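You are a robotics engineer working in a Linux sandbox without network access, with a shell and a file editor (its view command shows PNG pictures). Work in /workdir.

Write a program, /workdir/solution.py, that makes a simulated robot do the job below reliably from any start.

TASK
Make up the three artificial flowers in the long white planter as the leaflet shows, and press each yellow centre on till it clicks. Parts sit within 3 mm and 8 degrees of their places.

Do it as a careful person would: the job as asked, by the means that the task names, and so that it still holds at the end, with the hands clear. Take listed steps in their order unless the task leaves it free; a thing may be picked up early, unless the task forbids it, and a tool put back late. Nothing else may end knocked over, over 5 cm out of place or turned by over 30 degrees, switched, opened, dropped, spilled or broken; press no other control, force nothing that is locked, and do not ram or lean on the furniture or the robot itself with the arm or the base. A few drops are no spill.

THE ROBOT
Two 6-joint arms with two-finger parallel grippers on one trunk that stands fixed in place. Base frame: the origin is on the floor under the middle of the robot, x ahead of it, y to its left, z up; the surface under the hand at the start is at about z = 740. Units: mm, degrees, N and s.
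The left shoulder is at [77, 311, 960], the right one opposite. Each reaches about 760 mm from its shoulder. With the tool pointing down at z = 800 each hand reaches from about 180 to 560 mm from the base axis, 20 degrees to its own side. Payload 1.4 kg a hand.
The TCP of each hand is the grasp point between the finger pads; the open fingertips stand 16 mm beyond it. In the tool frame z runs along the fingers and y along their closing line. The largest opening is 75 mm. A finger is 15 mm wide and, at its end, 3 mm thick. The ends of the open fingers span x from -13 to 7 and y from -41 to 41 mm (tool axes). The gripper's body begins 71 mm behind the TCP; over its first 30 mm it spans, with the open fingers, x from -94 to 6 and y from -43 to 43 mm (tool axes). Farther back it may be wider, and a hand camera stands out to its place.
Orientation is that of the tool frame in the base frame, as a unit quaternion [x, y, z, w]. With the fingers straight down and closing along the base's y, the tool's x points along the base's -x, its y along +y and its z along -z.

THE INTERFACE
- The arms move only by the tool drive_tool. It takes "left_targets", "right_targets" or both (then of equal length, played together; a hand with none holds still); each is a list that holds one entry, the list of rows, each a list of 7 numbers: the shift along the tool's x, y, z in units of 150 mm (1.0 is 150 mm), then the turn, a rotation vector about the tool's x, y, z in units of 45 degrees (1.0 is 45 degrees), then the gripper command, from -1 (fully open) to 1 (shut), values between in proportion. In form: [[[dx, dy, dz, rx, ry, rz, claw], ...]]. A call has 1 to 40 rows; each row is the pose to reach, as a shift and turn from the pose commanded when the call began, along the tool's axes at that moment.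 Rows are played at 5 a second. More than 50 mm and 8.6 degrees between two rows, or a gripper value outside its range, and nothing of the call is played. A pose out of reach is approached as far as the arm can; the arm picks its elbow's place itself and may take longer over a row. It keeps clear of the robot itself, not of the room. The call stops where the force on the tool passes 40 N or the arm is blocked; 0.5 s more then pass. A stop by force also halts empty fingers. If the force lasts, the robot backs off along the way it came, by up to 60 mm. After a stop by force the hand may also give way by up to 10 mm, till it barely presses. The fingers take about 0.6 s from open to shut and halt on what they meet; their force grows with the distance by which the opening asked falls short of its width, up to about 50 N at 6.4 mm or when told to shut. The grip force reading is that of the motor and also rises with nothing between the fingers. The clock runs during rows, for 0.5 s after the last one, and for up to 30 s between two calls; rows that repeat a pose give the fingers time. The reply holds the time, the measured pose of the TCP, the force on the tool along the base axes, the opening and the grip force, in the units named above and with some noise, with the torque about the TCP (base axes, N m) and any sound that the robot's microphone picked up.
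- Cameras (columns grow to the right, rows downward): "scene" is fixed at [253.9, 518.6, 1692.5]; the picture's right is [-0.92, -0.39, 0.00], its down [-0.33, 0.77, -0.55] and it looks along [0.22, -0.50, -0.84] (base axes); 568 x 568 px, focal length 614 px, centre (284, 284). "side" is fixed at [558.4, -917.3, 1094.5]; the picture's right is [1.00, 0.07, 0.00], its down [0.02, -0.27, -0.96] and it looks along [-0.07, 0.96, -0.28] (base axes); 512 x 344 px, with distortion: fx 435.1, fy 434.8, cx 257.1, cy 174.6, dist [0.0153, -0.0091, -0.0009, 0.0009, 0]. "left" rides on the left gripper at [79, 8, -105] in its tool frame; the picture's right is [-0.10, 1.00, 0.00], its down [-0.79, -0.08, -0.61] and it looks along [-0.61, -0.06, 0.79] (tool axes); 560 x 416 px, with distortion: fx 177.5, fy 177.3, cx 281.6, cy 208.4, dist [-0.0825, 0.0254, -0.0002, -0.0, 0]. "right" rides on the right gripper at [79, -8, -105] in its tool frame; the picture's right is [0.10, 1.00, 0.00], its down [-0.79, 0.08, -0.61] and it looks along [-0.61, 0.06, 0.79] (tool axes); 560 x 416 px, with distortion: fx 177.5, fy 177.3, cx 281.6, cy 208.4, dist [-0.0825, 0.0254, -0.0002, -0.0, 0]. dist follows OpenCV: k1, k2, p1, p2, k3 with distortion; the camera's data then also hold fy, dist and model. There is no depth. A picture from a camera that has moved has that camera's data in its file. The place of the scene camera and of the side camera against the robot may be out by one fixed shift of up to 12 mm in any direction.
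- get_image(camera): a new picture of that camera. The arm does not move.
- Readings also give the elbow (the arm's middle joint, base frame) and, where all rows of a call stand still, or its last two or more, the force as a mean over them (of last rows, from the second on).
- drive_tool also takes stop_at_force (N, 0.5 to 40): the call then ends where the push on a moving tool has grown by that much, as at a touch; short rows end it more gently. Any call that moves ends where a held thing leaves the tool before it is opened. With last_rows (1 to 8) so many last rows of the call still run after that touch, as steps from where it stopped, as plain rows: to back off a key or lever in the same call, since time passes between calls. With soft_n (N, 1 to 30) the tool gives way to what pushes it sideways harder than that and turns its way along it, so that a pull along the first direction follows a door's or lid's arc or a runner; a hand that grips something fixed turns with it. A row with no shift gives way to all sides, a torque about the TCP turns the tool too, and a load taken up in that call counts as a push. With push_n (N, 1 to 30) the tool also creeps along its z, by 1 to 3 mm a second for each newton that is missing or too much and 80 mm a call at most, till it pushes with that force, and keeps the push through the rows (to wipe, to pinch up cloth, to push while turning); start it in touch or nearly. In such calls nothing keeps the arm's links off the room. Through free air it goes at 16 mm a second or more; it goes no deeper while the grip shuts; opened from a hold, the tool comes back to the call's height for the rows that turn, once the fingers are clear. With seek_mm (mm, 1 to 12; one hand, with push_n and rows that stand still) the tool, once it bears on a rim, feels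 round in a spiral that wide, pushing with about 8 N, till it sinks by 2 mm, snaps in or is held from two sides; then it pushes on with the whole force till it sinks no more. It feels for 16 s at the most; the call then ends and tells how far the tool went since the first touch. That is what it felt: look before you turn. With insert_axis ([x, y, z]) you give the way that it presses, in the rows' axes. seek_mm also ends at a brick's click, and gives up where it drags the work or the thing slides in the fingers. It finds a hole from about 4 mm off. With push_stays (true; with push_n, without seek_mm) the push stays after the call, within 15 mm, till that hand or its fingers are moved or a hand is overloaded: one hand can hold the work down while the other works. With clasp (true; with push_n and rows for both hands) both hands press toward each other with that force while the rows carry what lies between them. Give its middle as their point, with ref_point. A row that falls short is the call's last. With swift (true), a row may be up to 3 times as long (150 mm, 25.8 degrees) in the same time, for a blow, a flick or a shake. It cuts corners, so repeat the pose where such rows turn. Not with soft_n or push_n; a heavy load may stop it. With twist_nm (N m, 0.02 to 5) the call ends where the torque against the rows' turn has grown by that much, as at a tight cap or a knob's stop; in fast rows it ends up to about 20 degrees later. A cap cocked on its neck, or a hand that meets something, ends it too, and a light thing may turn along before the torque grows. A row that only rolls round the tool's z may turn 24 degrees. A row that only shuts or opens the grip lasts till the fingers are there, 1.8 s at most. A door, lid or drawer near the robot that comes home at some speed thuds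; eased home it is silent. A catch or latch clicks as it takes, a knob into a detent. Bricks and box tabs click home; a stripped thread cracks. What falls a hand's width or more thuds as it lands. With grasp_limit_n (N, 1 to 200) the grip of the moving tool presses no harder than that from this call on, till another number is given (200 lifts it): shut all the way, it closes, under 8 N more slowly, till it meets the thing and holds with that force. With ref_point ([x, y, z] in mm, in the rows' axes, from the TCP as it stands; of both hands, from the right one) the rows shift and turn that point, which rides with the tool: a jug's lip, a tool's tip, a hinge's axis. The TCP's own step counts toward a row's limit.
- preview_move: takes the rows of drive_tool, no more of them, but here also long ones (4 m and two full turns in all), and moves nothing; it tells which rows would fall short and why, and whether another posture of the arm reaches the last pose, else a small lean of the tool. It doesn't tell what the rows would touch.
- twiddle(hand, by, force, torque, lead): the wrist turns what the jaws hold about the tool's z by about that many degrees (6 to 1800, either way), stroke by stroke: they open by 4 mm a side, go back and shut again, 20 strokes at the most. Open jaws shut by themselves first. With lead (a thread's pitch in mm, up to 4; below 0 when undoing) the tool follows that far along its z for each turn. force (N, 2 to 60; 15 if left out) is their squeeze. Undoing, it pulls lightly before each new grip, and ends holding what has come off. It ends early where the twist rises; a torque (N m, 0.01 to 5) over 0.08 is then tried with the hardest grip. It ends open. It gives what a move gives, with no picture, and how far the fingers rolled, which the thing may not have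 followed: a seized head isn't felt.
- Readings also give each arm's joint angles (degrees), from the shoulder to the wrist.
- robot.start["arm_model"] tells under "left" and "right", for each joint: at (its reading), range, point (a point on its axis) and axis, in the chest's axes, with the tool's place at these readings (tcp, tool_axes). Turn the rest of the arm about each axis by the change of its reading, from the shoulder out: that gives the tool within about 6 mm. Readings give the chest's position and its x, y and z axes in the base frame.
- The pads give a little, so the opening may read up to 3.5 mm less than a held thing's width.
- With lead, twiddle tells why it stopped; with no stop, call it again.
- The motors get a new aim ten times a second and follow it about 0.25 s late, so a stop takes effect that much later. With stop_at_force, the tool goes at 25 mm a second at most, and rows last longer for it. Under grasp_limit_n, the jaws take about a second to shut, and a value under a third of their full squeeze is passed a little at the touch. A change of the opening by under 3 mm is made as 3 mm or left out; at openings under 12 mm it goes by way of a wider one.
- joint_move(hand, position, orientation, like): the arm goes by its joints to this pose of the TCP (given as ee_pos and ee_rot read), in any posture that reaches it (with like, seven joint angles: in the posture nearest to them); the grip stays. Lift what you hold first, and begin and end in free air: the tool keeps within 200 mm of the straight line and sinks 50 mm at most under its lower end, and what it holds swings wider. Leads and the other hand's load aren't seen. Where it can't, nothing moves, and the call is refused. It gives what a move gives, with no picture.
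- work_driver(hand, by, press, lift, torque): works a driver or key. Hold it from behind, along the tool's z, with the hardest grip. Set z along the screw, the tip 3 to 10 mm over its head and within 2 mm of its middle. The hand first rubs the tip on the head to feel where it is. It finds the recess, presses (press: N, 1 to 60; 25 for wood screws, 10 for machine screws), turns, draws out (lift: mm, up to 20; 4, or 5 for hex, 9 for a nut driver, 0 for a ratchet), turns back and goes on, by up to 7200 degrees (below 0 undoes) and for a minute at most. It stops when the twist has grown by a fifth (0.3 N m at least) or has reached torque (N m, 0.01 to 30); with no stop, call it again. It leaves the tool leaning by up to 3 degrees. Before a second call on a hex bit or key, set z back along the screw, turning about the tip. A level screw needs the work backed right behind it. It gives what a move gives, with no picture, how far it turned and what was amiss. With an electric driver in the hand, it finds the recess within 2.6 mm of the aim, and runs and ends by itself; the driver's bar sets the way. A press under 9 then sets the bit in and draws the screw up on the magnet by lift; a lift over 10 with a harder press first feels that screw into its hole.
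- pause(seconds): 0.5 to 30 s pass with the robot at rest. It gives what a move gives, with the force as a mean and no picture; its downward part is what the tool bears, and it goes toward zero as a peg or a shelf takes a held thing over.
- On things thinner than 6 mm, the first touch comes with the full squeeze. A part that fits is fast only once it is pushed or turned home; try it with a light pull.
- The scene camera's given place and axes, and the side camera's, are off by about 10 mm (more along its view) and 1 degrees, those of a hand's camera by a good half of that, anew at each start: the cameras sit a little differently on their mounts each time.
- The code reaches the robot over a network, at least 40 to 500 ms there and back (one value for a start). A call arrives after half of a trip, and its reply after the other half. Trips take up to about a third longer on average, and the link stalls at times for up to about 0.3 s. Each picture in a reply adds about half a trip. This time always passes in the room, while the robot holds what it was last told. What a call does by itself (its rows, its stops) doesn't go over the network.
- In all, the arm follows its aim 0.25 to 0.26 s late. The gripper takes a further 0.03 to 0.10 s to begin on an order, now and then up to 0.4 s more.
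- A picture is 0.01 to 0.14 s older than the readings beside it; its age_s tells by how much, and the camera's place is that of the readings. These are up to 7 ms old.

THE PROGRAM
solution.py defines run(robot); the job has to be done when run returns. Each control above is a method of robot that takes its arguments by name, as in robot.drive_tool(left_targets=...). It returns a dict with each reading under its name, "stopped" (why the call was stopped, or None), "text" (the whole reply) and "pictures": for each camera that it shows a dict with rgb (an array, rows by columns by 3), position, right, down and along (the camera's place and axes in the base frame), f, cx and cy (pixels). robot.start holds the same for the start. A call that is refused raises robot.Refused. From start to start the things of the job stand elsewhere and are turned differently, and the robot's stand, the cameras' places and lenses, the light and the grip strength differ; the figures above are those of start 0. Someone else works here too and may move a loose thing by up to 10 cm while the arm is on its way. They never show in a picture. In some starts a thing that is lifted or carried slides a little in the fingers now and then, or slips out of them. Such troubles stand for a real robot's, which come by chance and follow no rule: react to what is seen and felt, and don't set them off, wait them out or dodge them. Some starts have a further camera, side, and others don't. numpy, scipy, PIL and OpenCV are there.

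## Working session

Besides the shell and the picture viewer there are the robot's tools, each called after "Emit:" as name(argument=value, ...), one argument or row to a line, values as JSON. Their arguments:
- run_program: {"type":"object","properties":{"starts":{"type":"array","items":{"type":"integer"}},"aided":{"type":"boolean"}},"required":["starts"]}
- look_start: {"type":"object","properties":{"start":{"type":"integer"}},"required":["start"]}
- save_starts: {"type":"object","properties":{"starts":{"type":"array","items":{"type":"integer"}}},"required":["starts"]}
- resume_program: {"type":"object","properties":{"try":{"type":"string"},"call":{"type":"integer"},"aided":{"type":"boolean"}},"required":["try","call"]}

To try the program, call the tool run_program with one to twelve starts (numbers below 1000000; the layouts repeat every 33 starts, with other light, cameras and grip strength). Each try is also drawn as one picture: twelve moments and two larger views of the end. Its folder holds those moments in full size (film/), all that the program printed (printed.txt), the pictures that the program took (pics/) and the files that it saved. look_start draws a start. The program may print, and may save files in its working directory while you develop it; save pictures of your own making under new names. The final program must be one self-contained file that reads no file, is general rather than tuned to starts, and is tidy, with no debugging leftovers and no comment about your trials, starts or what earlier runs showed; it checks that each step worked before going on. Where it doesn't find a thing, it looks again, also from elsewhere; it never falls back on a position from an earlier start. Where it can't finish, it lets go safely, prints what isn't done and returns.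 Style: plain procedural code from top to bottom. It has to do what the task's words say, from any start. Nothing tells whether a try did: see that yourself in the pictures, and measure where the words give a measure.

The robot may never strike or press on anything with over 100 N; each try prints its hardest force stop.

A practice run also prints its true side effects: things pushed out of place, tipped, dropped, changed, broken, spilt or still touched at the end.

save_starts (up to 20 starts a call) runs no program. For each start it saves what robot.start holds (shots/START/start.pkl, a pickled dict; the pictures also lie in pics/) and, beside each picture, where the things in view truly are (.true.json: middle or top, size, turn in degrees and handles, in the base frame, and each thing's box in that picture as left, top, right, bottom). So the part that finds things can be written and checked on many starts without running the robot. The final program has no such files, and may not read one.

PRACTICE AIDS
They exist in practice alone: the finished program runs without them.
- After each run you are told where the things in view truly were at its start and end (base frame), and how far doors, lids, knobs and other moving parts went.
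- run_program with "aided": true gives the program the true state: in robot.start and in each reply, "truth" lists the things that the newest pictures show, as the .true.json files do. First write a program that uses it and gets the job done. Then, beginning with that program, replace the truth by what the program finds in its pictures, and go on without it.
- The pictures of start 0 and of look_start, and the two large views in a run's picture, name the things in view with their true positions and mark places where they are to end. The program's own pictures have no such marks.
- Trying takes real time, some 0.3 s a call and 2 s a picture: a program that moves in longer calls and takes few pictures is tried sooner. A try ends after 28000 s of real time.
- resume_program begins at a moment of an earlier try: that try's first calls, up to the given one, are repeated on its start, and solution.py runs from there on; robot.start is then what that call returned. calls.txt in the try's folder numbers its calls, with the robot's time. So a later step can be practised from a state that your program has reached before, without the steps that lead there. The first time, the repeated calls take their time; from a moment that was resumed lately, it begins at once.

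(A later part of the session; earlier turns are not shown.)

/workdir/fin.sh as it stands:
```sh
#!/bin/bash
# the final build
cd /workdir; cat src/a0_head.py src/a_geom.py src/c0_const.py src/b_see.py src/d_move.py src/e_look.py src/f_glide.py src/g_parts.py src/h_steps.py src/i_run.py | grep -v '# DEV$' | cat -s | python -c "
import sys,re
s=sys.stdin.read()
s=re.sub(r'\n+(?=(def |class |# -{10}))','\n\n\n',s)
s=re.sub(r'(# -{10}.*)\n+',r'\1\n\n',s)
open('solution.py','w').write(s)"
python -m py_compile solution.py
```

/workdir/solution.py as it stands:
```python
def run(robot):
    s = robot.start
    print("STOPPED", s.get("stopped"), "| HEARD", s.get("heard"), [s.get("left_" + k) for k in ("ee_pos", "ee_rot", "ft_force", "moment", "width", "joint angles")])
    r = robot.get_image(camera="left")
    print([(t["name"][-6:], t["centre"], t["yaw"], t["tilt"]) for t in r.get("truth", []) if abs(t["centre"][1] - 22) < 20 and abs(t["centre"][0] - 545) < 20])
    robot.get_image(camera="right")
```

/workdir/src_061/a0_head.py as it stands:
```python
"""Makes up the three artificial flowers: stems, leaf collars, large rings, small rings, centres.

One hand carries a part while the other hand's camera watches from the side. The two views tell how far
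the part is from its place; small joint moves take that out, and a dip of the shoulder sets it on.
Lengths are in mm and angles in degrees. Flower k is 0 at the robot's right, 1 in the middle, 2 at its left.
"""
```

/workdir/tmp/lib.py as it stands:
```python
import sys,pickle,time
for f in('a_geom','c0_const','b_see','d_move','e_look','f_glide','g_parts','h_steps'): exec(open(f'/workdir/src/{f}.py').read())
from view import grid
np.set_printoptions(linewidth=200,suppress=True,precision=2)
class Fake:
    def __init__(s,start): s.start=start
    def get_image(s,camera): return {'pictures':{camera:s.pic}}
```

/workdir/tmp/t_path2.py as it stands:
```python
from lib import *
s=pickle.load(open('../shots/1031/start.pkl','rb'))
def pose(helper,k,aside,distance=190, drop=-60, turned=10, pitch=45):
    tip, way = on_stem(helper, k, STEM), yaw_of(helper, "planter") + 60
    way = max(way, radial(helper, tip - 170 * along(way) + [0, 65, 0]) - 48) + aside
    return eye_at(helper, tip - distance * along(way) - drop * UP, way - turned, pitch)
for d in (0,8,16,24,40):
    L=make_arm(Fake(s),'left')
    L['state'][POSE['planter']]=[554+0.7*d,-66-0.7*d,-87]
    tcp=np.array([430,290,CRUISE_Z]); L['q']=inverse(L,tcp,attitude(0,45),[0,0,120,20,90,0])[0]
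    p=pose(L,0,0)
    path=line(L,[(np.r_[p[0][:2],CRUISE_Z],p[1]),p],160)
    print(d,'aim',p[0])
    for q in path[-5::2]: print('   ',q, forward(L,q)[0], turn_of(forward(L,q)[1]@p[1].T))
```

```bash
cd /workdir; ./fin.sh && cp solution.py tmp/final_071.py && rm -rf src_071 && cp -r src src_071; wc solution.py; python -m pyflakes solution.py 2>/dev/null; cd tmp; python t_path2.py | tail -8; cat judge.py
```

```text
 1424  9008 66784 solution.py
24 aim [ 504.41 -151.06  946.63]
    [45.24 50.16 42.74 42.63 97.68  7.74] [ 499.1  -119.55  975.  ] [-0.   -0.    2.64]
    [46.75 58.31 32.   44.01 96.85  6.83] [ 502.94 -149.45  958.48] [-0.76 -0.78 -0.09]
    [46.75 59.55 32.   43.53 96.87  6.9 ] [ 503.96 -150.56  946.36] [-0.23 -0.24 -0.03]
40 aim [ 515.61 -162.26  946.63]
    [45.33 56.26 32.   46.46 97.59  7.6 ] [ 508.85 -131.01  974.29] [-0.54 -0.57  2.39]
    [46.69 59.25 32.   40.75 96.73  6.58] [ 510.92 -157.18  956.62] [-2.37 -2.43 -0.28]
    [46.69 60.47 32.   40.26 96.75  6.65] [ 511.9  -158.23  944.57] [-1.86 -1.9  -0.22]
import sys,re,numpy as np
# lines: start | planter x y yaw | then 15 parts x y z yaw in the reported order
order="st co la sm st co la sm st co la sm ce ce ce".split()
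Z=dict(st=829,co=839,la=887,sm=897,ce=906)
for line in sys.stdin:
    v=[float(x) for x in line.replace('|',' ').split()]
    if not v: continue
    s,(px,py,y),parts=int(v[0]),v[1:4],np.array(v[4:]).reshape(15,4)
    u=np.array([np.cos(np.radians(y)),np.sin(np.radians(y))]); holes=[np.array([px,py])+70*(1-k)*u for k in range(3)]
    wd=wa=0; seen=set()
    for n,(x,yy,z,t) in zip(order,parts):
        k=int(np.argmin([np.hypot(x-h[0],yy-h[1]) for h in holes])); seen.add((n,k))
        d=np.linalg.norm([x-holes[k][0],yy-holes[k][1],z-Z[n]-20*(k==1)]); wd=max(wd,d)
        w=lambda a,p:(a+p/2)%p-p/2
        a={'co':w(t-y-(35 if k==1 else 90),180),'la':w(t-y,360/7),'sm':w(t-y,60)}.get(n,0); wa=max(wa,abs(a))
    print(s,len(seen),'worst mm %.1f deg %.1f'%(wd,wa))
```

Emit:
run_program(
  starts=[1031,1025,1067,1072,1080,1084,1064,1087,1056,1059,1076,1070],
)

```text
start 1031: the program ran to its end; ended at 900 s after 731 calls; force stops 0; side effects: none; picture: runs/071_start1031/film.png
truly, at the start (base frame, mm): flower planter middle [554.0, -66.0, 770.0], turned -87.0 degrees; flower stem middle [662.0, 363.0, 819.0], turned 69.0 degrees; leaf collar middle [597.0, 388.0, 772.0], turned -21.0 degrees; large petal ring middle [560.0, -324.0, 756.0], turned 94.0 degrees; small petal ring middle [480.0, -401.0, 757.0], turned 94.0 degrees; flower stem middle [637.0, 298.0, 819.0], turned 69.0 degrees; leaf collar middle [572.0, 323.0, 772.0], turned -21.0 degrees; large petal ring middle [565.0, -393.0, 756.0], turned 94.0 degrees; small petal ring middle [470.0, -261.0, 757.0], turned 94.0 degrees; flower stem middle [611.0, 232.0, 819.0], turned 69.0 degrees; leaf collar middle [546.0, 257.0, 772.0], turned -21.0 degrees; large petal ring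 middle [554.0, -254.0, 756.0], turned 94.0 degrees; small petal ring middle [475.0, -331.0, 757.0], turned 94.0 degrees; flower centre middle [534.0, 413.0, 770.0], turned 69.0 degrees; flower centre middle [508.0, 348.0, 770.0], turned 69.0 degrees; flower centre middle [483.0, 282.0, 770.0], turned 69.0 degrees
truly, at the end (base frame, mm): flower planter middle [554.0, -66.0, 770.0], turned -87.0 degrees; flower stem middle [550.0, 3.0, 829.0], turned 33.0 degrees; leaf collar middle [551.0, 3.0, 839.0], turned 4.0 degrees; large petal ring middle [549.0, 4.0, 887.0], turned 119.0 degrees; small petal ring middle [557.0, -136.0, 897.0], turned 152.0 degrees; flower stem middle [554.0, -66.0, 849.0], turned 33.0 degrees; leaf collar middle [554.0, -66.0, 859.0], turned -52.0 degrees; large petal ring middle [553.0, -66.0, 907.0], turned 171.0 degrees; small petal ring middle [553.0, -67.0, 917.0], turned 93.0 degrees; flower stem middle [557.0, -136.0, 829.0], turned 34.0 degrees; leaf collar middle [557.0, -136.0, 839.0], turned 3.0 degrees; large petal ring middle [557.0, -136.0, 887.0], turned 119.0 degrees; small petal ring middle [550.0, 3.0, 897.0], turned 153.0 degrees; flower centre middle [550.0, 3.0, 906.0], turned 59.0 degrees; flower centre middle [554.0, -66.0, 926.0], turned 53.0 degrees; flower centre middle [557.0, -136.0, 906.0], turned 49.0 degrees
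The three flowers are made up, and each centre has clicked.

start 1025: the program ran to its end; ended at 959 s after 688 calls; force stops 0; side effects: none; picture: runs/071_start1025/film.png
truly, at the start (base frame, mm): flower planter middle [533.0, -47.0, 770.0], turned -100.0 degrees; flower stem middle [608.0, 382.0, 819.0], turned 113.0 degrees; leaf collar middle [543.0, 354.0, 772.0], turned 23.0 degrees; large petal ring middle [549.0, -321.0, 756.0], turned 96.0 degrees; small petal ring middle [472.0, -400.0, 757.0], turned 96.0 degrees; flower stem middle [635.0, 317.0, 819.0], turned 113.0 degrees; leaf collar middle [570.0, 290.0, 772.0], turned 23.0 degrees; large petal ring middle [556.0, -391.0, 756.0], turned 96.0 degrees; small petal ring middle [458.0, -261.0, 757.0], turned 96.0 degrees; flower stem middle [662.0, 252.0, 819.0], turned 113.0 degrees; leaf collar middle [597.0, 225.0, 772.0], turned 23.0 degrees; large petal ring middle [542.0, -251.0, 756.0], turned 96.0 degrees; small petal ring middle [465.0, -330.0, 757.0], turned 96.0 degrees; flower centre middle [480.0, 328.0, 770.0], turned 113.0 degrees; flower centre middle [508.0, 263.0, 770.0], turned 113.0 degrees; flower centre middle [535.0, 199.0, 770.0], turned 113.0 degrees
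truly, at the end (base frame, mm): flower planter middle [534.0, -48.0, 770.0], turned -100.0 degrees; flower stem middle [546.0, 21.0, 829.0], turned 70.0 degrees; leaf collar middle [546.0, 22.0, 839.0], turned -9.0 degrees; large petal ring middle [545.0, 22.0, 887.0], turned 106.0 degrees; small petal ring middle [521.0, -116.0, 897.0], turned 139.0 degrees; flower stem middle [534.0, -48.0, 849.0], turned 74.0 degrees; leaf collar middle [533.0, -48.0, 859.0], turned -66.0 degrees; large petal ring middle [532.0, -47.0, 907.0], turned 157.0 degrees; small petal ring middle [533.0, -48.0, 917.0], turned 138.0 degrees; flower stem middle [522.0, -116.0, 829.0], turned 73.0 degrees; leaf collar middle [521.0, -116.0, 839.0], turned -13.0 degrees; large petal ring middle [521.0, -116.0, 887.0], turned 106.0 degrees; small petal ring middle [545.0, 21.0, 897.0], turned 140.0 degrees; flower centre middle [546.0, 21.0, 906.0], turned 60.0 degrees; flower centre middle [533.0, -48.0, 926.0], turned 52.0 degrees; flower centre middle [521.0, -116.0, 906.0], turned 47.0 degrees
The three flowers are made up, and each centre has clicked.

start 1067: the program ran to its end; ended at 983 s after 738 calls; force stops 0; side effects: none; picture: runs/071_start1067/film.png
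truly, at the start (base frame, mm): flower planter middle [554.0, -65.0, 770.0], turned -83.0 degrees; flower stem middle [616.0, 400.0, 819.0], turned 93.0 degrees; leaf collar middle [546.0, 396.0, 772.0], turned 3.0 degrees; large petal ring middle [581.0, -315.0, 756.0], turned 92.0 degrees; small petal ring middle [498.0, -388.0, 757.0], turned 92.0 degrees; flower stem middle [620.0, 330.0, 819.0], turned 93.0 degrees; leaf collar middle [550.0, 326.0, 772.0], turned 3.0 degrees; large petal ring middle [583.0, -385.0, 756.0], turned 92.0 degrees; small petal ring middle [494.0, -248.0, 757.0], turned 92.0 degrees; flower stem middle [624.0, 260.0, 819.0], turned 93.0 degrees; leaf collar middle [554.0, 256.0, 772.0], turned 3.0 degrees; large petal ring middle [579.0, -245.0, 756.0], turned 92.0 degrees; small petal ring middle [496.0, -318.0, 757.0], turned 92.0 degrees; flower centre middle [478.0, 392.0, 770.0], turned 93.0 degrees; flower centre middle [482.0, 322.0, 770.0], turned 93.0 degrees; flower centre middle [486.0, 252.0, 770.0], turned 93.0 degrees
truly, at the end (base frame, mm): flower planter middle [554.0, -65.0, 770.0], turned -83.0 degrees; flower stem middle [546.0, 4.0, 829.0], turned 51.0 degrees; leaf collar middle [546.0, 5.0, 839.0], turned 7.0 degrees; large petal ring middle [545.0, 5.0, 887.0], turned 122.0 degrees; small petal ring middle [563.0, -134.0, 897.0], turned 158.0 degrees; flower stem middle [554.0, -64.0, 849.0], turned 55.0 degrees; leaf collar middle [554.0, -64.0, 859.0], turned -47.0 degrees; large petal ring middle [553.0, -64.0, 907.0], turned 123.0 degrees; small petal ring middle [554.0, -64.0, 917.0], turned 98.0 degrees; flower stem middle [563.0, -134.0, 829.0], turned 61.0 degrees; leaf collar middle [563.0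, -134.0, 839.0], turned 8.0 degrees; large petal ring middle [564.0, -133.0, 887.0], turned 123.0 degrees; small petal ring middle [545.0, 4.0, 897.0], turned 155.0 degrees; flower centre middle [546.0, 4.0, 906.0], turned 58.0 degrees; flower centre middle [554.0, -64.0, 926.0], turned 55.0 degrees; flower centre middle [563.0, -134.0, 906.0], turned 50.0 degrees
The three flowers are made up, and each centre has clicked.

start 1072: the program ran to its end; ended at 942 s after 676 calls; force stops 0; side effects: none; picture: runs/071_start1072/film.png
truly, at the start (base frame, mm): flower planter middle [553.0, -60.0, 770.0], turned -81.0 degrees; flower stem middle [647.0, 339.0, 819.0], turned 92.0 degrees; leaf collar middle [577.0, 337.0, 772.0], turned 2.0 degrees; large petal ring middle [567.0, -315.0, 756.0], turned 91.0 degrees; small petal ring middle [484.0, -388.0, 757.0], turned 91.0 degrees; flower stem middle [649.0, 269.0, 819.0], turned 92.0 degrees; leaf collar middle [579.0, 267.0, 772.0], turned 2.0 degrees; large petal ring middle [569.0, -385.0, 756.0], turned 91.0 degrees; small petal ring middle [481.0, -248.0, 757.0], turned 91.0 degrees; flower stem middle [651.0, 199.0, 819.0], turned 92.0 degrees; leaf collar middle [581.0, 197.0, 772.0], turned 2.0 degrees; large petal ring middle [566.0, -245.0, 756.0], turned 91.0 degrees; small petal ring middle [482.0, -318.0, 757.0], turned 91.0 degrees; flower centre middle [509.0, 336.0, 770.0], turned 92.0 degrees; flower centre middle [511.0, 266.0, 770.0], turned 92.0 degrees; flower centre middle [513.0, 196.0, 770.0], turned 92.0 degrees
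truly, at the end (base frame, mm): flower planter middle [554.0, -61.0, 770.0], turned -81.0 degrees; flower stem middle [542.0, 8.0, 829.0], turned 59.0 degrees; leaf collar middle [542.0, 8.0, 839.0], turned 11.0 degrees; large petal ring middle [542.0, 8.0, 887.0], turned 125.0 degrees; small petal ring middle [565.0, -130.0, 897.0], turned 157.0 degrees; flower stem middle [554.0, -61.0, 849.0], turned 63.0 degrees; leaf collar middle [554.0, -61.0, 859.0], turned -45.0 degrees; large petal ring middle [553.0, -60.0, 907.0], turned 129.0 degrees; small petal ring middle [553.0, -61.0, 917.0], turned 99.0 degrees; flower stem middle [565.0, -130.0, 829.0], turned 66.0 degrees; leaf collar middle [565.0, -130.0, 839.0], turned 10.0 degrees; large petal ring middle [564.0, -129.0, 887.0], turned 126.0 degrees; small petal ring middle [542.0, 8.0, 897.0], turned 159.0 degrees; flower centre middle [542.0, 8.0, 906.0], turned 57.0 degrees; flower centre middle [554.0, -61.0, 926.0], turned 54.0 degrees; flower centre middle [565.0, -130.0, 906.0], turned 50.0 degrees
The three flowers are made up, and each centre has clicked.

start 1080: the program ran to its end; ended at 922 s after 720 calls; force stops 0; side effects: none; picture: runs/071_start1080/film.png
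truly, at the start (base frame, mm): flower planter middle [543.0, -64.0, 770.0], turned -82.0 degrees; flower stem middle [624.0, 383.0, 819.0], turned 102.0 degrees; leaf collar middle [556.0, 369.0, 772.0], turned 12.0 degrees; large petal ring middle [562.0, -324.0, 756.0], turned 100.0 degrees; small petal ring middle [491.0, -408.0, 757.0], turned 100.0 degrees; flower stem middle [638.0, 315.0, 819.0], turned 102.0 degrees; leaf collar middle [570.0, 301.0, 772.0], turned 12.0 degrees; large petal ring middle [574.0, -393.0, 756.0], turned 100.0 degrees; small petal ring middle [466.0, -270.0, 757.0], turned 100.0 degrees; flower stem middle [652.0, 246.0, 819.0], turned 102.0 degrees; leaf collar middle [584.0, 232.0, 772.0], turned 12.0 degrees; large petal ring middle [550.0, -255.0, 756.0], turned 100.0 degrees; small petal ring middle [478.0, -339.0, 757.0], turned 100.0 degrees; flower centre middle [489.0, 356.0, 770.0], turned 102.0 degrees; flower centre middle [503.0, 287.0, 770.0], turned 102.0 degrees; flower centre middle [517.0, 219.0, 770.0], turned 102.0 degrees
truly, at the end (base frame, mm): flower planter middle [542.0, -63.0, 770.0], turned -83.0 degrees; flower stem middle [533.0, 6.0, 829.0], turned 64.0 degrees; leaf collar middle [533.0, 6.0, 839.0], turned 7.0 degrees; large petal ring middle [533.0, 7.0, 887.0], turned 123.0 degrees; small petal ring middle [551.0, -132.0, 897.0], turned 158.0 degrees; flower stem middle [542.0, -63.0, 849.0], turned 64.0 degrees; leaf collar middle [542.0, -63.0, 859.0], turned -46.0 degrees; large petal ring middle [541.0, -63.0, 907.0], turned 176.0 degrees; small petal ring middle [542.0, -63.0, 917.0], turned 158.0 degrees; flower stem middle [551.0, -132.0, 829.0], turned 67.0 degrees; leaf collar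 middle [551.0, -132.0, 839.0], turned 8.0 degrees; large petal ring middle [550.0, -132.0, 887.0], turned 123.0 degrees; small petal ring middle [533.0, 6.0, 897.0], turned 157.0 degrees; flower centre middle [533.0, 6.0, 906.0], turned 59.0 degrees; flower centre middle [542.0, -63.0, 926.0], turned 54.0 degrees; flower centre middle [551.0, -132.0, 906.0], turned 49.0 degrees
The three flowers are made up, and each centre has clicked.

start 1084: the program ran to its end; ended at 1042 s after 726 calls; force stops 0; side effects: none; picture: runs/071_start1084/film.png
truly, at the start (base frame, mm): flower planter middle [555.0, -44.0, 770.0], turned -79.0 degrees; flower stem middle [634.0, 362.0, 819.0], turned 99.0 degrees; leaf collar middle [565.0, 350.0, 772.0], turned 9.0 degrees; large petal ring middle [573.0, -320.0, 756.0], turned 96.0 degrees; small petal ring middle [496.0, -399.0, 757.0], turned 96.0 degrees; flower stem middle [645.0, 293.0, 819.0], turned 99.0 degrees; leaf collar middle [576.0, 281.0, 772.0], turned 9.0 degrees; large petal ring middle [580.0, -389.0, 756.0], turned 96.0 degrees; small petal ring middle [482.0, -259.0, 757.0], turned 96.0 degrees; flower stem middle [656.0, 224.0, 819.0], turned 99.0 degrees; leaf collar middle [587.0, 212.0, 772.0], turned 9.0 degrees; large petal ring middle [566.0, -250.0, 756.0], turned 96.0 degrees; small petal ring middle [489.0, -329.0, 757.0], turned 96.0 degrees; flower centre middle [498.0, 339.0, 770.0], turned 99.0 degrees; flower centre middle [509.0, 270.0, 770.0], turned 99.0 degrees; flower centre middle [520.0, 201.0, 770.0], turned 99.0 degrees
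truly, at the end (base frame, mm): flower planter middle [555.0, -44.0, 770.0], turned -79.0 degrees; flower stem middle [541.0, 25.0, 829.0], turned 67.0 degrees; leaf collar middle [541.0, 25.0, 839.0], turned 11.0 degrees; large petal ring middle [541.0, 25.0, 887.0], turned 126.0 degrees; small petal ring middle [568.0, -112.0, 897.0], turned 161.0 degrees; flower stem middle [554.0, -44.0, 849.0], turned 65.0 degrees; leaf collar middle [554.0, -44.0, 859.0], turned -43.0 degrees; large petal ring middle [553.0, -44.0, 907.0], turned 178.0 degrees; small petal ring middle [554.0, -44.0, 917.0], turned 161.0 degrees; flower stem middle [568.0, -112.0, 829.0], turned 67.0 degrees; leaf collar middle [568.0, -112.0, 839.0], turned 12.0 degrees; large petal ring middle [567.0, -112.0, 887.0], turned 127.0 degrees; small petal ring middle [541.0, 25.0, 897.0], turned 160.0 degrees; flower centre middle [541.0, 25.0, 906.0], turned 58.0 degrees; flower centre middle [555.0, -44.0, 926.0], turned 55.0 degrees; flower centre middle [568.0, -112.0, 906.0], turned 51.0 degrees
The three flowers are made up, and each centre has clicked.

start 1064: the program ran to its end; ended at 922 s after 729 calls; force stops 0; side effects: none; picture: runs/071_start1064/film.png
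truly, at the start (base frame, mm): flower planter middle [554.0, -66.0, 770.0], turned -87.0 degrees; flower stem middle [662.0, 363.0, 819.0], turned 69.0 degrees; leaf collar middle [597.0, 388.0, 772.0], turned -21.0 degrees; large petal ring middle [560.0, -324.0, 756.0], turned 94.0 degrees; small petal ring middle [480.0, -401.0, 757.0], turned 94.0 degrees; flower stem middle [637.0, 298.0, 819.0], turned 69.0 degrees; leaf collar middle [572.0, 323.0, 772.0], turned -21.0 degrees; large petal ring middle [565.0, -393.0, 756.0], turned 94.0 degrees; small petal ring middle [470.0, -261.0, 757.0], turned 94.0 degrees; flower stem middle [611.0, 232.0, 819.0], turned 69.0 degrees; leaf collar middle [546.0, 257.0, 772.0], turned -21.0 degrees; large petal ring middle [554.0, -254.0, 756.0], turned 94.0 degrees; small petal ring middle [475.0, -331.0, 757.0], turned 94.0 degrees; flower centre middle [534.0, 413.0, 770.0], turned 69.0 degrees; flower centre middle [508.0, 348.0, 770.0], turned 69.0 degrees; flower centre middle [483.0, 282.0, 770.0], turned 69.0 degrees
truly, at the end (base frame, mm): flower planter middle [554.0, -66.0, 770.0], turned -87.0 degrees; flower stem middle [551.0, 3.0, 829.0], turned 33.0 degrees; leaf collar middle [550.0, 3.0, 839.0], turned 4.0 degrees; large petal ring middle [550.0, 3.0, 887.0], turned 118.0 degrees; small petal ring middle [557.0, -136.0, 897.0], turned 153.0 degrees; flower stem middle [554.0, -66.0, 849.0], turned 34.0 degrees; leaf collar middle [554.0, -66.0, 859.0], turned -52.0 degrees; large petal ring middle [553.0, -67.0, 907.0], turned 170.0 degrees; small petal ring middle [554.0, -67.0, 917.0], turned 92.0 degrees; flower stem middle [558.0, -136.0, 829.0], turned 32.0 degrees; leaf collar middle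 [558.0, -136.0, 839.0], turned 2.0 degrees; large petal ring middle [557.0, -136.0, 887.0], turned 118.0 degrees; small petal ring middle [550.0, 3.0, 897.0], turned 153.0 degrees; flower centre middle [551.0, 3.0, 906.0], turned 58.0 degrees; flower centre middle [554.0, -67.0, 926.0], turned 54.0 degrees; flower centre middle [558.0, -136.0, 906.0], turned 50.0 degrees
The three flowers are made up, and each centre has clicked.

start 1087: the program ran to its end; ended at 1122 s after 919 calls; force stops 0; side effects: none; picture: runs/071_start1087/film.png
truly, at the start (base frame, mm): flower planter middle [555.0, -40.0, 770.0], turned -110.0 degrees; flower stem middle [620.0, 396.0, 819.0], turned 97.0 degrees; leaf collar middle [551.0, 387.0, 772.0], turned 7.0 degrees; large petal ring middle [562.0, -325.0, 756.0], turned 96.0 degrees; small petal ring middle [485.0, -404.0, 757.0], turned 96.0 degrees; flower stem middle [629.0, 326.0, 819.0], turned 97.0 degrees; leaf collar middle [559.0, 318.0, 772.0], turned 7.0 degrees; large petal ring middle [569.0, -394.0, 756.0], turned 96.0 degrees; small petal ring middle [470.0, -265.0, 757.0], turned 96.0 degrees; flower stem middle [637.0, 257.0, 819.0], turned 97.0 degrees; leaf collar middle [568.0, 248.0, 772.0], turned 7.0 degrees; large petal ring middle [554.0, -255.0, 756.0], turned 96.0 degrees; small petal ring middle [477.0, -335.0, 757.0], turned 96.0 degrees; flower centre middle [483.0, 379.0, 770.0], turned 97.0 degrees; flower centre middle [492.0, 310.0, 770.0], turned 97.0 degrees; flower centre middle [500.0, 240.0, 770.0], turned 97.0 degrees
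truly, at the end (base frame, mm): flower planter middle [555.0, -40.0, 770.0], turned -110.0 degrees; flower stem middle [579.0, 25.0, 829.0], turned 58.0 degrees; leaf collar middle [579.0, 26.0, 839.0], turned -20.0 degrees; large petal ring middle [579.0, 26.0, 887.0], turned 95.0 degrees; small petal ring middle [531.0, -106.0, 897.0], turned 129.0 degrees; flower stem middle [555.0, -40.0, 849.0], turned 57.0 degrees; leaf collar middle [555.0, -41.0, 859.0], turned -80.0 degrees; large petal ring middle [554.0, -40.0, 907.0], turned 142.0 degrees; small petal ring middle [555.0, -41.0, 917.0], turned 125.0 degrees; flower stem middle [531.0, -106.0, 829.0], turned 55.0 degrees; leaf collar middle [531.0, -106.0, 839.0], turned -20.0 degrees; large petal ring middle [531.0, -105.0, 887.0], turned 96.0 degrees; small petal ring middle [579.0, 26.0, 897.0], turned 128.0 degrees; flower centre middle [579.0, 25.0, 906.0], turned 63.0 degrees; flower centre middle [555.0, -41.0, 926.0], turned 57.0 degrees; flower centre middle [531.0, -106.0, 906.0], turned 51.0 degrees
The three flowers are made up, and each centre has clicked.

start 1056: the program ran to its end; ended at 869 s after 669 calls; force stops 0; side effects: none; picture: runs/071_start1056/film.png
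truly, at the start (base frame, mm): flower planter middle [531.0, -54.0, 770.0], turned -84.0 degrees; flower stem middle [647.0, 336.0, 819.0], turned 60.0 degrees; leaf collar middle [587.0, 371.0, 772.0], turned -30.0 degrees; large petal ring middle [570.0, -323.0, 756.0], turned 93.0 degrees; small petal ring middle [489.0, -398.0, 757.0], turned 93.0 degrees; flower stem middle [612.0, 275.0, 819.0], turned 60.0 degrees; leaf collar middle [551.0, 310.0, 772.0], turned -30.0 degrees; large petal ring middle [574.0, -393.0, 756.0], turned 93.0 degrees; small petal ring middle [482.0, -258.0, 757.0], turned 93.0 degrees; flower stem middle [576.0, 215.0, 819.0], turned 60.0 degrees; leaf collar middle [516.0, 250.0, 772.0], turned -30.0 degrees; large petal ring middle [567.0, -253.0, 756.0], turned 93.0 degrees; small petal ring middle [485.0, -328.0, 757.0], turned 93.0 degrees; flower centre middle [528.0, 405.0, 770.0], turned 60.0 degrees; flower centre middle [493.0, 345.0, 770.0], turned 60.0 degrees; flower centre middle [457.0, 285.0, 770.0], turned 60.0 degrees
truly, at the end (base frame, mm): flower planter middle [531.0, -54.0, 770.0], turned -84.0 degrees; flower stem middle [524.0, 16.0, 829.0], turned 29.0 degrees; leaf collar middle [523.0, 16.0, 839.0], turned 6.0 degrees; large petal ring middle [523.0, 16.0, 887.0], turned 121.0 degrees; small petal ring middle [537.0, -123.0, 897.0], turned 155.0 degrees; flower stem middle [530.0, -53.0, 849.0], turned 26.0 degrees; leaf collar middle [530.0, -53.0, 859.0], turned -49.0 degrees; large petal ring middle [530.0, -53.0, 907.0], turned 122.0 degrees; small petal ring middle [530.0, -53.0, 917.0], turned 95.0 degrees; flower stem middle [537.0, -123.0, 829.0], turned 31.0 degrees; leaf collar middle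 [537.0, -123.0, 839.0], turned 7.0 degrees; large petal ring middle [537.0, -122.0, 887.0], turned 121.0 degrees; small petal ring middle [523.0, 16.0, 897.0], turned 153.0 degrees; flower centre middle [524.0, 16.0, 906.0], turned 58.0 degrees; flower centre middle [530.0, -53.0, 926.0], turned 54.0 degrees; flower centre middle [537.0, -123.0, 906.0], turned 50.0 degrees
The three flowers are made up, and each centre has clicked.

start 1059: the program ran to its end; ended at 1009 s after 713 calls; force stops 0; side effects: none; picture: runs/071_start1059/film.png
truly, at the start (base frame, mm): flower planter middle [547.0, -34.0, 770.0], turned -83.0 degrees; flower stem middle [619.0, 346.0, 819.0], turned 97.0 degrees; leaf collar middle [550.0, 337.0, 772.0], turned 7.0 degrees; large petal ring middle [572.0, -318.0, 756.0], turned 89.0 degrees; small petal ring middle [486.0, -387.0, 757.0], turned 89.0 degrees; flower stem middle [628.0, 276.0, 819.0], turned 97.0 degrees; leaf collar middle [558.0, 268.0, 772.0], turned 7.0 degrees; large petal ring middle [571.0, -388.0, 756.0], turned 89.0 degrees; small petal ring middle [488.0, -247.0, 757.0], turned 89.0 degrees; flower stem middle [636.0, 207.0, 819.0], turned 97.0 degrees; leaf collar middle [566.0, 198.0, 772.0], turned 7.0 degrees; large petal ring middle [573.0, -248.0, 756.0], turned 89.0 degrees; small petal ring middle [487.0, -317.0, 757.0], turned 89.0 degrees; flower centre middle [482.0, 329.0, 770.0], turned 97.0 degrees; flower centre middle [491.0, 260.0, 770.0], turned 97.0 degrees; flower centre middle [499.0, 190.0, 770.0], turned 97.0 degrees
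truly, at the end (base frame, mm): flower planter middle [547.0, -34.0, 770.0], turned -83.0 degrees; flower stem middle [538.0, 35.0, 829.0], turned 67.0 degrees; leaf collar middle [538.0, 35.0, 839.0], turned 8.0 degrees; large petal ring middle [538.0, 35.0, 887.0], turned 122.0 degrees; small petal ring middle [554.0, -103.0, 897.0], turned 156.0 degrees; flower stem middle [547.0, -34.0, 849.0], turned 66.0 degrees; leaf collar middle [546.0, -34.0, 859.0], turned -48.0 degrees; large petal ring middle [546.0, -33.0, 907.0], turned 122.0 degrees; small petal ring middle [546.0, -34.0, 917.0], turned 96.0 degrees; flower stem middle [555.0, -103.0, 829.0], turned 67.0 degrees; leaf collar middle [555.0, -103.0, 839.0], turned 9.0 degrees; large petal ring middle [554.0, -102.0, 887.0], turned 123.0 degrees; small petal ring middle [538.0, 35.0, 897.0], turned 155.0 degrees; flower centre middle [538.0, 35.0, 906.0], turned 60.0 degrees; flower centre middle [546.0, -33.0, 926.0], turned 56.0 degrees; flower centre middle [555.0, -103.0, 906.0], turned 51.0 degrees
The three flowers are made up, and each centre has clicked.

start 1076: the program ran to its end; ended at 899 s after 719 calls; force stops 0; side effects: none; picture: runs/071_start1076/film.png
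truly, at the start (base frame, mm): flower planter middle [546.0, -30.0, 770.0], turned -97.0 degrees; flower stem middle [628.0, 342.0, 819.0], turned 94.0 degrees; leaf collar middle [558.0, 337.0, 772.0], turned 4.0 degrees; large petal ring middle [569.0, -319.0, 756.0], turned 89.0 degrees; small petal ring middle [483.0, -389.0, 757.0], turned 89.0 degrees; flower stem middle [632.0, 272.0, 819.0], turned 94.0 degrees; leaf collar middle [563.0, 268.0, 772.0], turned 4.0 degrees; large petal ring middle [568.0, -389.0, 756.0], turned 89.0 degrees; small petal ring middle [484.0, -249.0, 757.0], turned 89.0 degrees; flower stem middle [637.0, 202.0, 819.0], turned 94.0 degrees; leaf collar middle [567.0, 198.0, 772.0], turned 4.0 degrees; large petal ring middle [569.0, -249.0, 756.0], turned 89.0 degrees; small petal ring middle [484.0, -319.0, 757.0], turned 89.0 degrees; flower centre middle [490.0, 333.0, 770.0], turned 94.0 degrees; flower centre middle [495.0, 264.0, 770.0], turned 94.0 degrees; flower centre middle [499.0, 194.0, 770.0], turned 94.0 degrees
truly, at the end (base frame, mm): flower planter middle [546.0, -30.0, 770.0], turned -97.0 degrees; flower stem middle [555.0, 39.0, 829.0], turned 64.0 degrees; leaf collar middle [555.0, 40.0, 839.0], turned -7.0 degrees; large petal ring middle [554.0, 40.0, 887.0], turned 107.0 degrees; small petal ring middle [537.0, -100.0, 897.0], turned 159.0 degrees; flower stem middle [546.0, -31.0, 849.0], turned 65.0 degrees; leaf collar middle [546.0, -30.0, 859.0], turned -61.0 degrees; large petal ring middle [545.0, -30.0, 907.0], turned 108.0 degrees; small petal ring middle [545.0, -31.0, 917.0], turned 82.0 degrees; flower stem middle [537.0, -100.0, 829.0], turned 62.0 degrees; leaf collar middle [537.0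, -100.0, 839.0], turned -6.0 degrees; large petal ring middle [537.0, -99.0, 887.0], turned 115.0 degrees; small petal ring middle [554.0, 39.0, 897.0], turned 142.0 degrees; flower centre middle [555.0, 39.0, 906.0], turned 62.0 degrees; flower centre middle [546.0, -31.0, 926.0], turned 57.0 degrees; flower centre middle [537.0, -100.0, 906.0], turned 51.0 degrees
The three flowers are made up, and each centre has clicked.

start 1070: the program ran to its end; ended at 1140 s after 731 calls; force stops 0; side effects: none; picture: runs/071_start1070/film.png
truly, at the start (base frame, mm): flower planter middle [544.0, -54.0, 770.0], turned -91.0 degrees; flower stem middle [661.0, 371.0, 819.0], turned 80.0 degrees; leaf collar middle [592.0, 383.0, 772.0], turned -10.0 degrees; large petal ring middle [557.0, -324.0, 756.0], turned 111.0 degrees; small petal ring middle [503.0, -421.0, 757.0], turned 111.0 degrees; flower stem middle [649.0, 302.0, 819.0], turned 80.0 degrees; leaf collar middle [580.0, 314.0, 772.0], turned -10.0 degrees; large petal ring middle [582.0, -389.0, 756.0], turned 111.0 degrees; small petal ring middle [453.0, -290.0, 757.0], turned 111.0 degrees; flower stem middle [636.0, 233.0, 819.0], turned 80.0 degrees; leaf collar middle [567.0, 245.0, 772.0], turned -10.0 degrees; large petal ring middle [532.0, -259.0, 756.0], turned 111.0 degrees; small petal ring middle [478.0, -355.0, 757.0], turned 111.0 degrees; flower centre middle [525.0, 395.0, 770.0], turned 80.0 degrees; flower centre middle [513.0, 326.0, 770.0], turned 80.0 degrees; flower centre middle [501.0, 258.0, 770.0], turned 80.0 degrees
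truly, at the end (base frame, mm): flower planter middle [544.0, -54.0, 770.0], turned -91.0 degrees; flower stem middle [544.0, 15.0, 829.0], turned 44.0 degrees; leaf collar middle [544.0, 15.0, 839.0], turned 0.0 degrees; large petal ring middle [543.0, 15.0, 887.0], turned 167.0 degrees; small petal ring middle [543.0, -124.0, 897.0], turned 149.0 degrees; flower stem middle [544.0, -55.0, 849.0], turned 43.0 degrees; leaf collar middle [544.0, -55.0, 859.0], turned -55.0 degrees; large petal ring middle [543.0, -55.0, 907.0], turned 167.0 degrees; small petal ring middle [544.0, -55.0, 917.0], turned 149.0 degrees; flower stem middle [543.0, -124.0, 829.0], turned 45.0 degrees; leaf collar middle [544.0, -124.0, 839.0], turned 0.0 degrees; large petal ring middle [542.0, -124.0, 887.0], turned 167.0 degrees; small petal ring middle [544.0, 15.0, 897.0], turned 149.0 degrees; flower centre middle [544.0, 15.0, 906.0], turned 59.0 degrees; flower centre middle [544.0, -55.0, 926.0], turned 54.0 degrees; flower centre middle [543.0, -124.0, 906.0], turned 50.0 degrees
The three flowers are made up, and each centre has clicked.
```

```bash
cd /workdir; python tmp/judge.py <<'E'
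1031 554 -66 -87 550 3 829 33 551 3 839 4 549 4 887 119 557 -136 897 152 554 -66 849 33 554 -66 859 -52 553 -66 907 171 553 -67 917 93 557 -136 829 34 557 -136 839 3 557 -136 887 119 550 3 897 153 550 3 906 59 554 -66 926 53 557 -136 906 49
1025 534 -48 -100 546 21 829 70 546 22 839 -9 545 22 887 106 521 -116 897 139 534 -48 849 74 533 -48 859 -66 532 -47 907 157 533 -48 917 138 522 -116 829 73 521 -116 839 -13 521 -116 887 106 545 21 897 140 546 21 906 60 533 -48 926 52 521 -116 906 47
1067 554 -65 -83 546 4 829 51 546 5 839 7 545 5 887 122 563 -134 897 158 554 -64 849 55 554 -64 859 -47 553 -64 907 123 554 -64 917 98 563 -134 829 61 563 -134 839 8 564 -133 887 123 545 4 897 155 546 4 906 58 554 -64 926 55 563 -134 906 50
1072 554 -61 -81 542 8 829 59 542 8 839 11 542 8 887 125 565 -130 897 157 554 -61 849 63 554 -61 859 -45 553 -60 907 129 553 -61 917 99 565 -130 829 66 565 -130 839 10 564 -129 887 126 542 8 897 159 542 8 906 57 554 -61 926 54 565 -130 906 50
1080 542 -63 -83 533 6 829 64 533 6 839 7 533 7 887 123 551 -132 897 158 542 -63 849 64 542 -63 859 -46 541 -63 907 176 542 -63 917 158 551 -132 829 67 551 -132 839 8 550 -132 887 123 533 6 897 157 533 6 906 59 542 -63 926 54 551 -132 906 49
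1084 555 -44 -79 541 25 829 67 541 25 839 11 541 25 887 126 568 -112 897 161 554 -44 849 65 554 -44 859 -43 553 -44 907 178 554 -44 917 161 568 -112 829 67 568 -112 839 12 567 -112 887 127 541 25 897 160 541 25 906 58 555 -44 926 55 568 -112 906 51
1064 554 -66 -87 551 3 829 33 550 3 839 4 550 3 887 118 557 -136 897 153 554 -66 849 34 554 -66 859 -52 553 -67 907 170 554 -67 917 92 558 -136 829 32 558 -136 839 2 557 -136 887 118 550 3 897 153 551 3 906 58 554 -67 926 54 558 -136 906 50
1087 555 -40 -110 579 25 829 58 579 26 839 -20 579 26 887 95 531 -106 897 129 555 -40 849 57 555 -41 859 -80 554 -40 907 142 555 -41 917 125 531 -106 829 55 531 -106 839 -20 531 -105 887 96 579 26 897 128 579 25 906 63 555 -41 926 57 531 -106 906 51
1056 531 -54 -84 524 16 829 29 523 16 839 6 523 16 887 121 537 -123 897 155 530 -53 849 26 530 -53 859 -49 530 -53 907 122 530 -53 917 95 537 -123 829 31 537 -123 839 7 537 -122 887 121 523 16 897 153 524 16 906 58 530 -53 926 54 537 -123 906 50
1059 547 -34 -83 538 35 829 67 538 35 839 8 538 35 887 122 554 -103 897 156 547 -34 849 66 546 -34 859 -48 546 -33 907 122 546 -34 917 96 555 -103 829 67 555 -103 839 9 554 -102 887 123 538 35 897 155 538 35 906 60 546 -33 926 56 555 -103 906 51
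1076 546 -30 -97 555 39 829 64 555 40 839 -7 554 40 887 107 537 -100 897 159 546 -31 849 65 546 -30 859 -61 545 -30 907 108 545 -31 917 82 537 -100 829 62 537 -100 839 -6 537 -99 887 115 554 39 897 142 555 39 906 62 546 -31 926 57 537 -100 906 51
1070 544 -54 -91 544 15 829 44 544 15 839 0 543 15 887 167 543 -124 897 149 544 -55 849 43 544 -55 859 -55 543 -55 907 167 544 -55 917 149 543 -124 829 45 544 -124 839 0 542 -124 887 167 544 15 897 149 544 15 906 59 544 -55 926 54 543 -124 906 50
E
for s in 1076 1087 1072; do echo $s $(grep joint_move runs/071_start$s/calls.txt | awk '{print $1}' | tr '\n' ' '); done
```

```text
1031 15 worst mm 1.4 deg 1.0
1025 15 worst mm 2.2 deg 3.0
1067 15 worst mm 2.1 deg 2.0
1072 15 worst mm 1.5 deg 4.3
1080 15 worst mm 1.0 deg 2.0
1084 15 worst mm 2.0 deg 1.0
1064 15 worst mm 1.4 deg 1.0
1087 15 worst mm 1.0 deg 5.1
1056 15 worst mm 2.1 deg 3.0
1059 15 worst mm 2.1 deg 2.0
1076 15 worst mm 1.4 deg 16.0
1070 15 worst mm 2.4 deg 1.0
1076 1 14 151 202 254 301 337 374 424 465 510 563 618 665
1087 1 14 136 186 230 289 328 380 434 485 533 573 626 691
1072 1 14 135 183 247 293 334 375 422 458 494 532 579 626
```

```bash
cd /workdir; ls runs/071_start1076/pics | grep png | sed 's/.png//' | awk -F_ '$1>=460' | tr '\n' ' ' | sed 's/_left/L/g; s/_right/R/g'; echo; sed -n 563,618p runs/071_start1076/calls.txt | awk '{printf "%s:%s:%s ", $1,$2,substr($4,1,1)}'
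```

```text
464L 467L 471R 473R 477R 479R 481R 483R 487L 489R 491R 492L 494R 495L 507L 510L 514R 516R 519R 521R 523R 528L 530R 532R 533L 535R 536L 538R 539L 541R 542L 544R 545L 553L 557L 561R 563R 566R 568R 570R 574L 576R 578R 579L 582R 583L 585R 586L 588R 589L 591R 592L 594R 595L 597R 598L 600R 601L 608L 611R 616L 618L 621L 623L 625L 629R 631L 633L 634R 636L 637R 639L 640R 642L 643R 645L 646R 661L 662R 665R 668R 672L 674L 677L 679L 681L 685R 688L 690L 691R 693L 694R 709L 710R 713R 716R 720L 723L 726L 728L 730L 732L 736R 738L 740L 741R 743L 744R 746L 747R 749L 750R 760L 761R 768L 769R 772R 
563:711.6:j 564:714.9:d 565:714.9:g 566:718.2:d 567:718.2:g 568:720.6:d 569:722.4:d 570:722.5:g 571:723.6:d 572:723.7:g 573:724.7:d 574:724.8:g 575:726.1:d 576:727.3:d 577:729.0:d 578:729.1:g 579:733.6:d 580:733.7:g 581:737.2:d 582:737.3:g 583:737.4:g 584:738.7:d 585:738.8:g 586:738.9:g 587:740.1:d 588:740.2:g 589:740.3:g 590:741.5:d 591:741.6:g 592:741.7:g 593:742.9:d 594:743.0:g 595:743.1:g 596:745.9:d 597:747.1:d 598:747.9:d 599:749.2:d 600:750.6:d 601:751.6:d 602:752.4:d 603:753.8:d 604:755.0:d 605:755.8:d 606:757.0:d 607:758.8:d 608:761.0:d 609:761.0:g 610:761.2:g 611:763.7:d 612:767.3:d 613:767.4:g 614:769.3:d 615:772.3:d 616:772.3:g 617:775.1:d 618:775.9:j 
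```

```bash
cd /workdir; python tmp/pc.py 6 45 537 -100 900 071_start1076:487 491 492 494 495 507 611 629 633 634 645 646 661 662 665 
```

```text
(no output)
```

View /workdir/tmp/v.png

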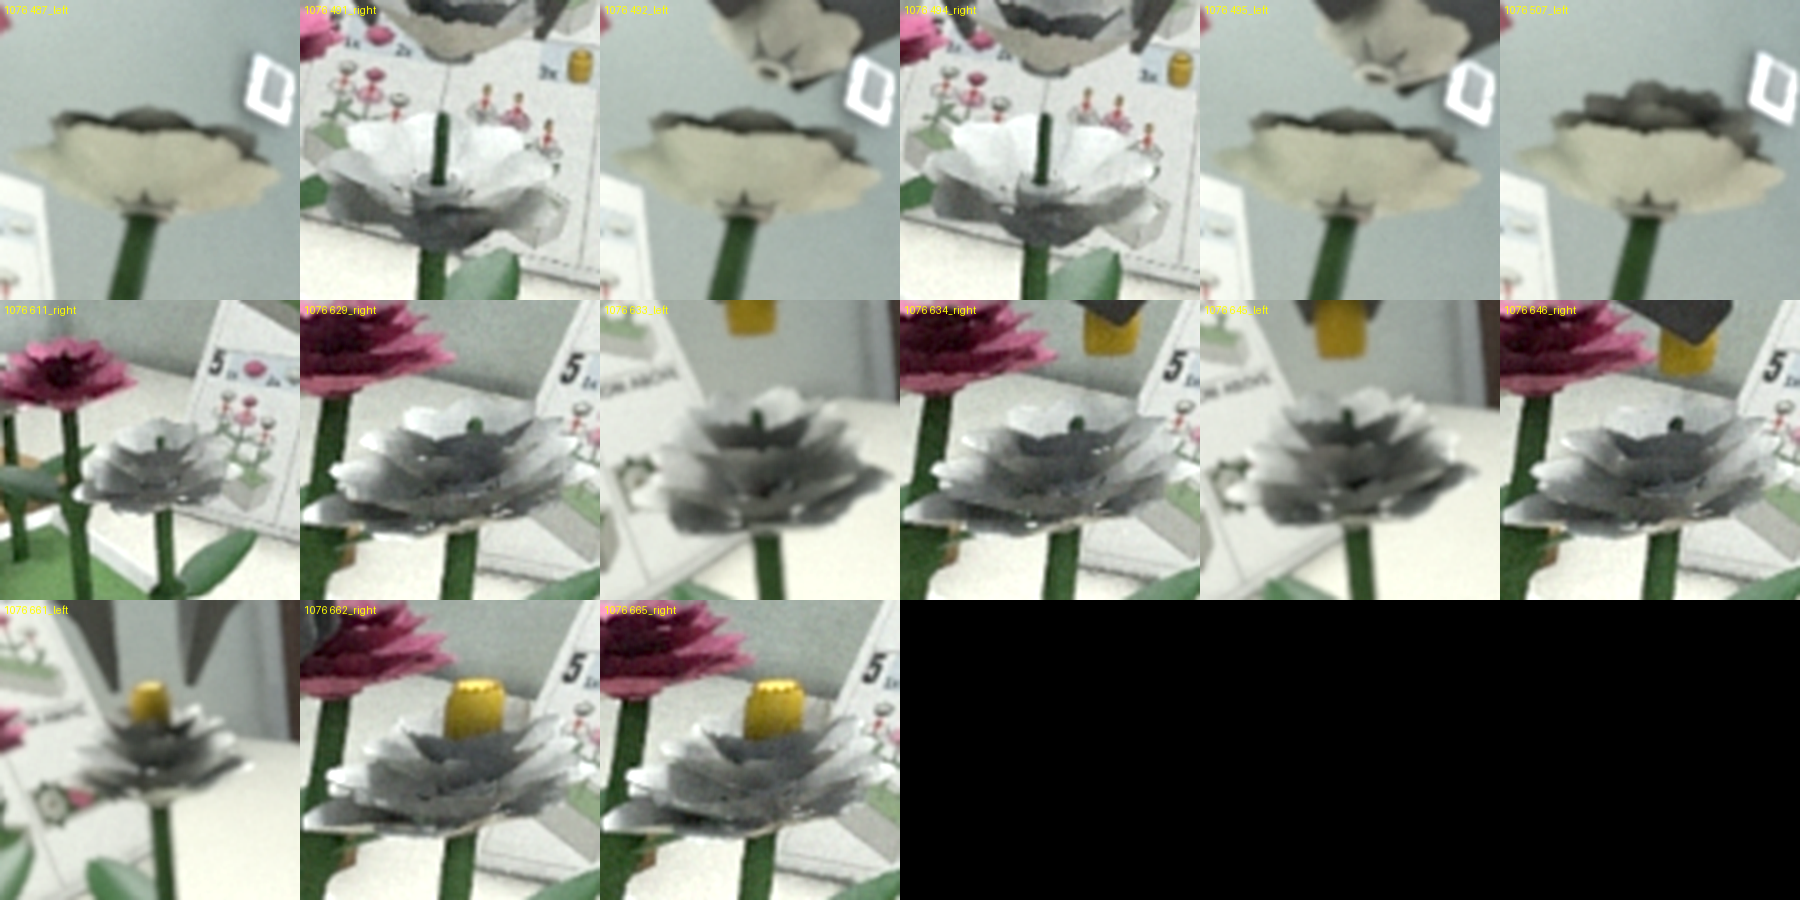

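```bash
cd /workdir; cat > solution.py <<'E'
def run(robot):
    s = robot.start
    print("STOPPED", s.get("stopped"), "| HEARD", s.get("heard"), [s.get("left_" + k) for k in ("ee_pos", "ee_rot", "ft_force", "moment", "width", "joint angles")])
    r = robot.get_image(camera="left")
    print([(t["name"][-6:], t["centre"], t["yaw"], t["tilt"]) for t in r.get("truth", []) if abs(t["centre"][1] + 100) < 20 and abs(t["centre"][0] - 537) < 20])
    robot.get_image(camera="right")
E
```

```text
(no output)
```

Emit:
resume_program(
  try="071_start1076",
  call=598,
  aided=true,
)

```text
start 1076: the program ran to its end; ended at 748 s after 2 calls; force stops 0; side effects: fl heart2 is still touched; picture: runs/072_start1076/film.png
truly, at the start (base frame, mm): flower planter middle [546.0, -30.0, 770.0], turned -97.0 degrees; flower stem middle [628.0, 342.0, 819.0], turned 94.0 degrees; leaf collar middle [558.0, 337.0, 772.0], turned 4.0 degrees; large petal ring middle [569.0, -319.0, 756.0], turned 89.0 degrees; small petal ring middle [483.0, -389.0, 757.0], turned 89.0 degrees; flower stem middle [632.0, 272.0, 819.0], turned 94.0 degrees; leaf collar middle [563.0, 268.0, 772.0], turned 4.0 degrees; large petal ring middle [568.0, -389.0, 756.0], turned 89.0 degrees; small petal ring middle [484.0, -249.0, 757.0], turned 89.0 degrees; flower stem middle [637.0, 202.0, 819.0], turned 94.0 degrees; leaf collar middle [567.0, 198.0, 772.0], turned 4.0 degrees; large petal ring middle [569.0, -249.0, 756.0], turned 89.0 degrees; small petal ring middle [484.0, -319.0, 757.0], turned 89.0 degrees; flower centre middle [490.0, 333.0, 770.0], turned 94.0 degrees; flower centre middle [495.0, 264.0, 770.0], turned 94.0 degrees; flower centre middle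 [499.0, 194.0, 770.0], turned 94.0 degrees
truly, at the end (base frame, mm): flower planter middle [546.0, -30.0, 770.0], turned -97.0 degrees; flower stem middle [555.0, 39.0, 829.0], turned 64.0 degrees; leaf collar middle [555.0, 39.0, 839.0], turned -7.0 degrees; large petal ring middle [554.0, 40.0, 887.0], turned 108.0 degrees; small petal ring middle [537.0, -100.0, 897.0], turned 142.0 degrees; flower stem middle [546.0, -31.0, 849.0], turned 65.0 degrees; leaf collar middle [546.0, -30.0, 859.0], turned -61.0 degrees; large petal ring middle [545.0, -30.0, 907.0], turned 108.0 degrees; small petal ring middle [545.0, -31.0, 917.0], turned 82.0 degrees; flower stem middle [537.0, -100.0, 829.0], turned 63.0 degrees; leaf collar middle [537.0, -100.0, 839.0], turned -6.0 degrees; large petal ring middle [537.0, -99.0, 887.0], turned 109.0 degrees; small petal ring middle [554.0, 39.0, 897.0], turned 142.0 degrees; flower centre middle [490.0, 332.0, 770.0], turned 93.0 degrees; flower centre middle [494.0, 263.0, 770.0], turned 93.0 degrees; flower centre middle [537.0, -100.0, 907.0], turned 51.0 degrees
STOPPED None | HEARD None [[531.4, -94.6, 927.3], [0.283, 0.838, -0.187, 0.427], [-4.7, 3.1, -0.3], [0.03, 0.0, 0.0], 10.9, [38.9, 41.8, 0.0, 75.1, 7.5, 87.1, 3.0]]
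[('l ring', [537.0, -100.0, 897.0], 142.0, 0), ('r stem', [537.0, -100.0, 829.0], 63.0, 0), ('collar', [537.0, -100.0, 839.0], -6.0, 0), ('l ring', [537.0, -99.0, 887.0], 109.0, 0), ('centre', [537.0, -100.0, 907.0], 51.0, 1)]
```

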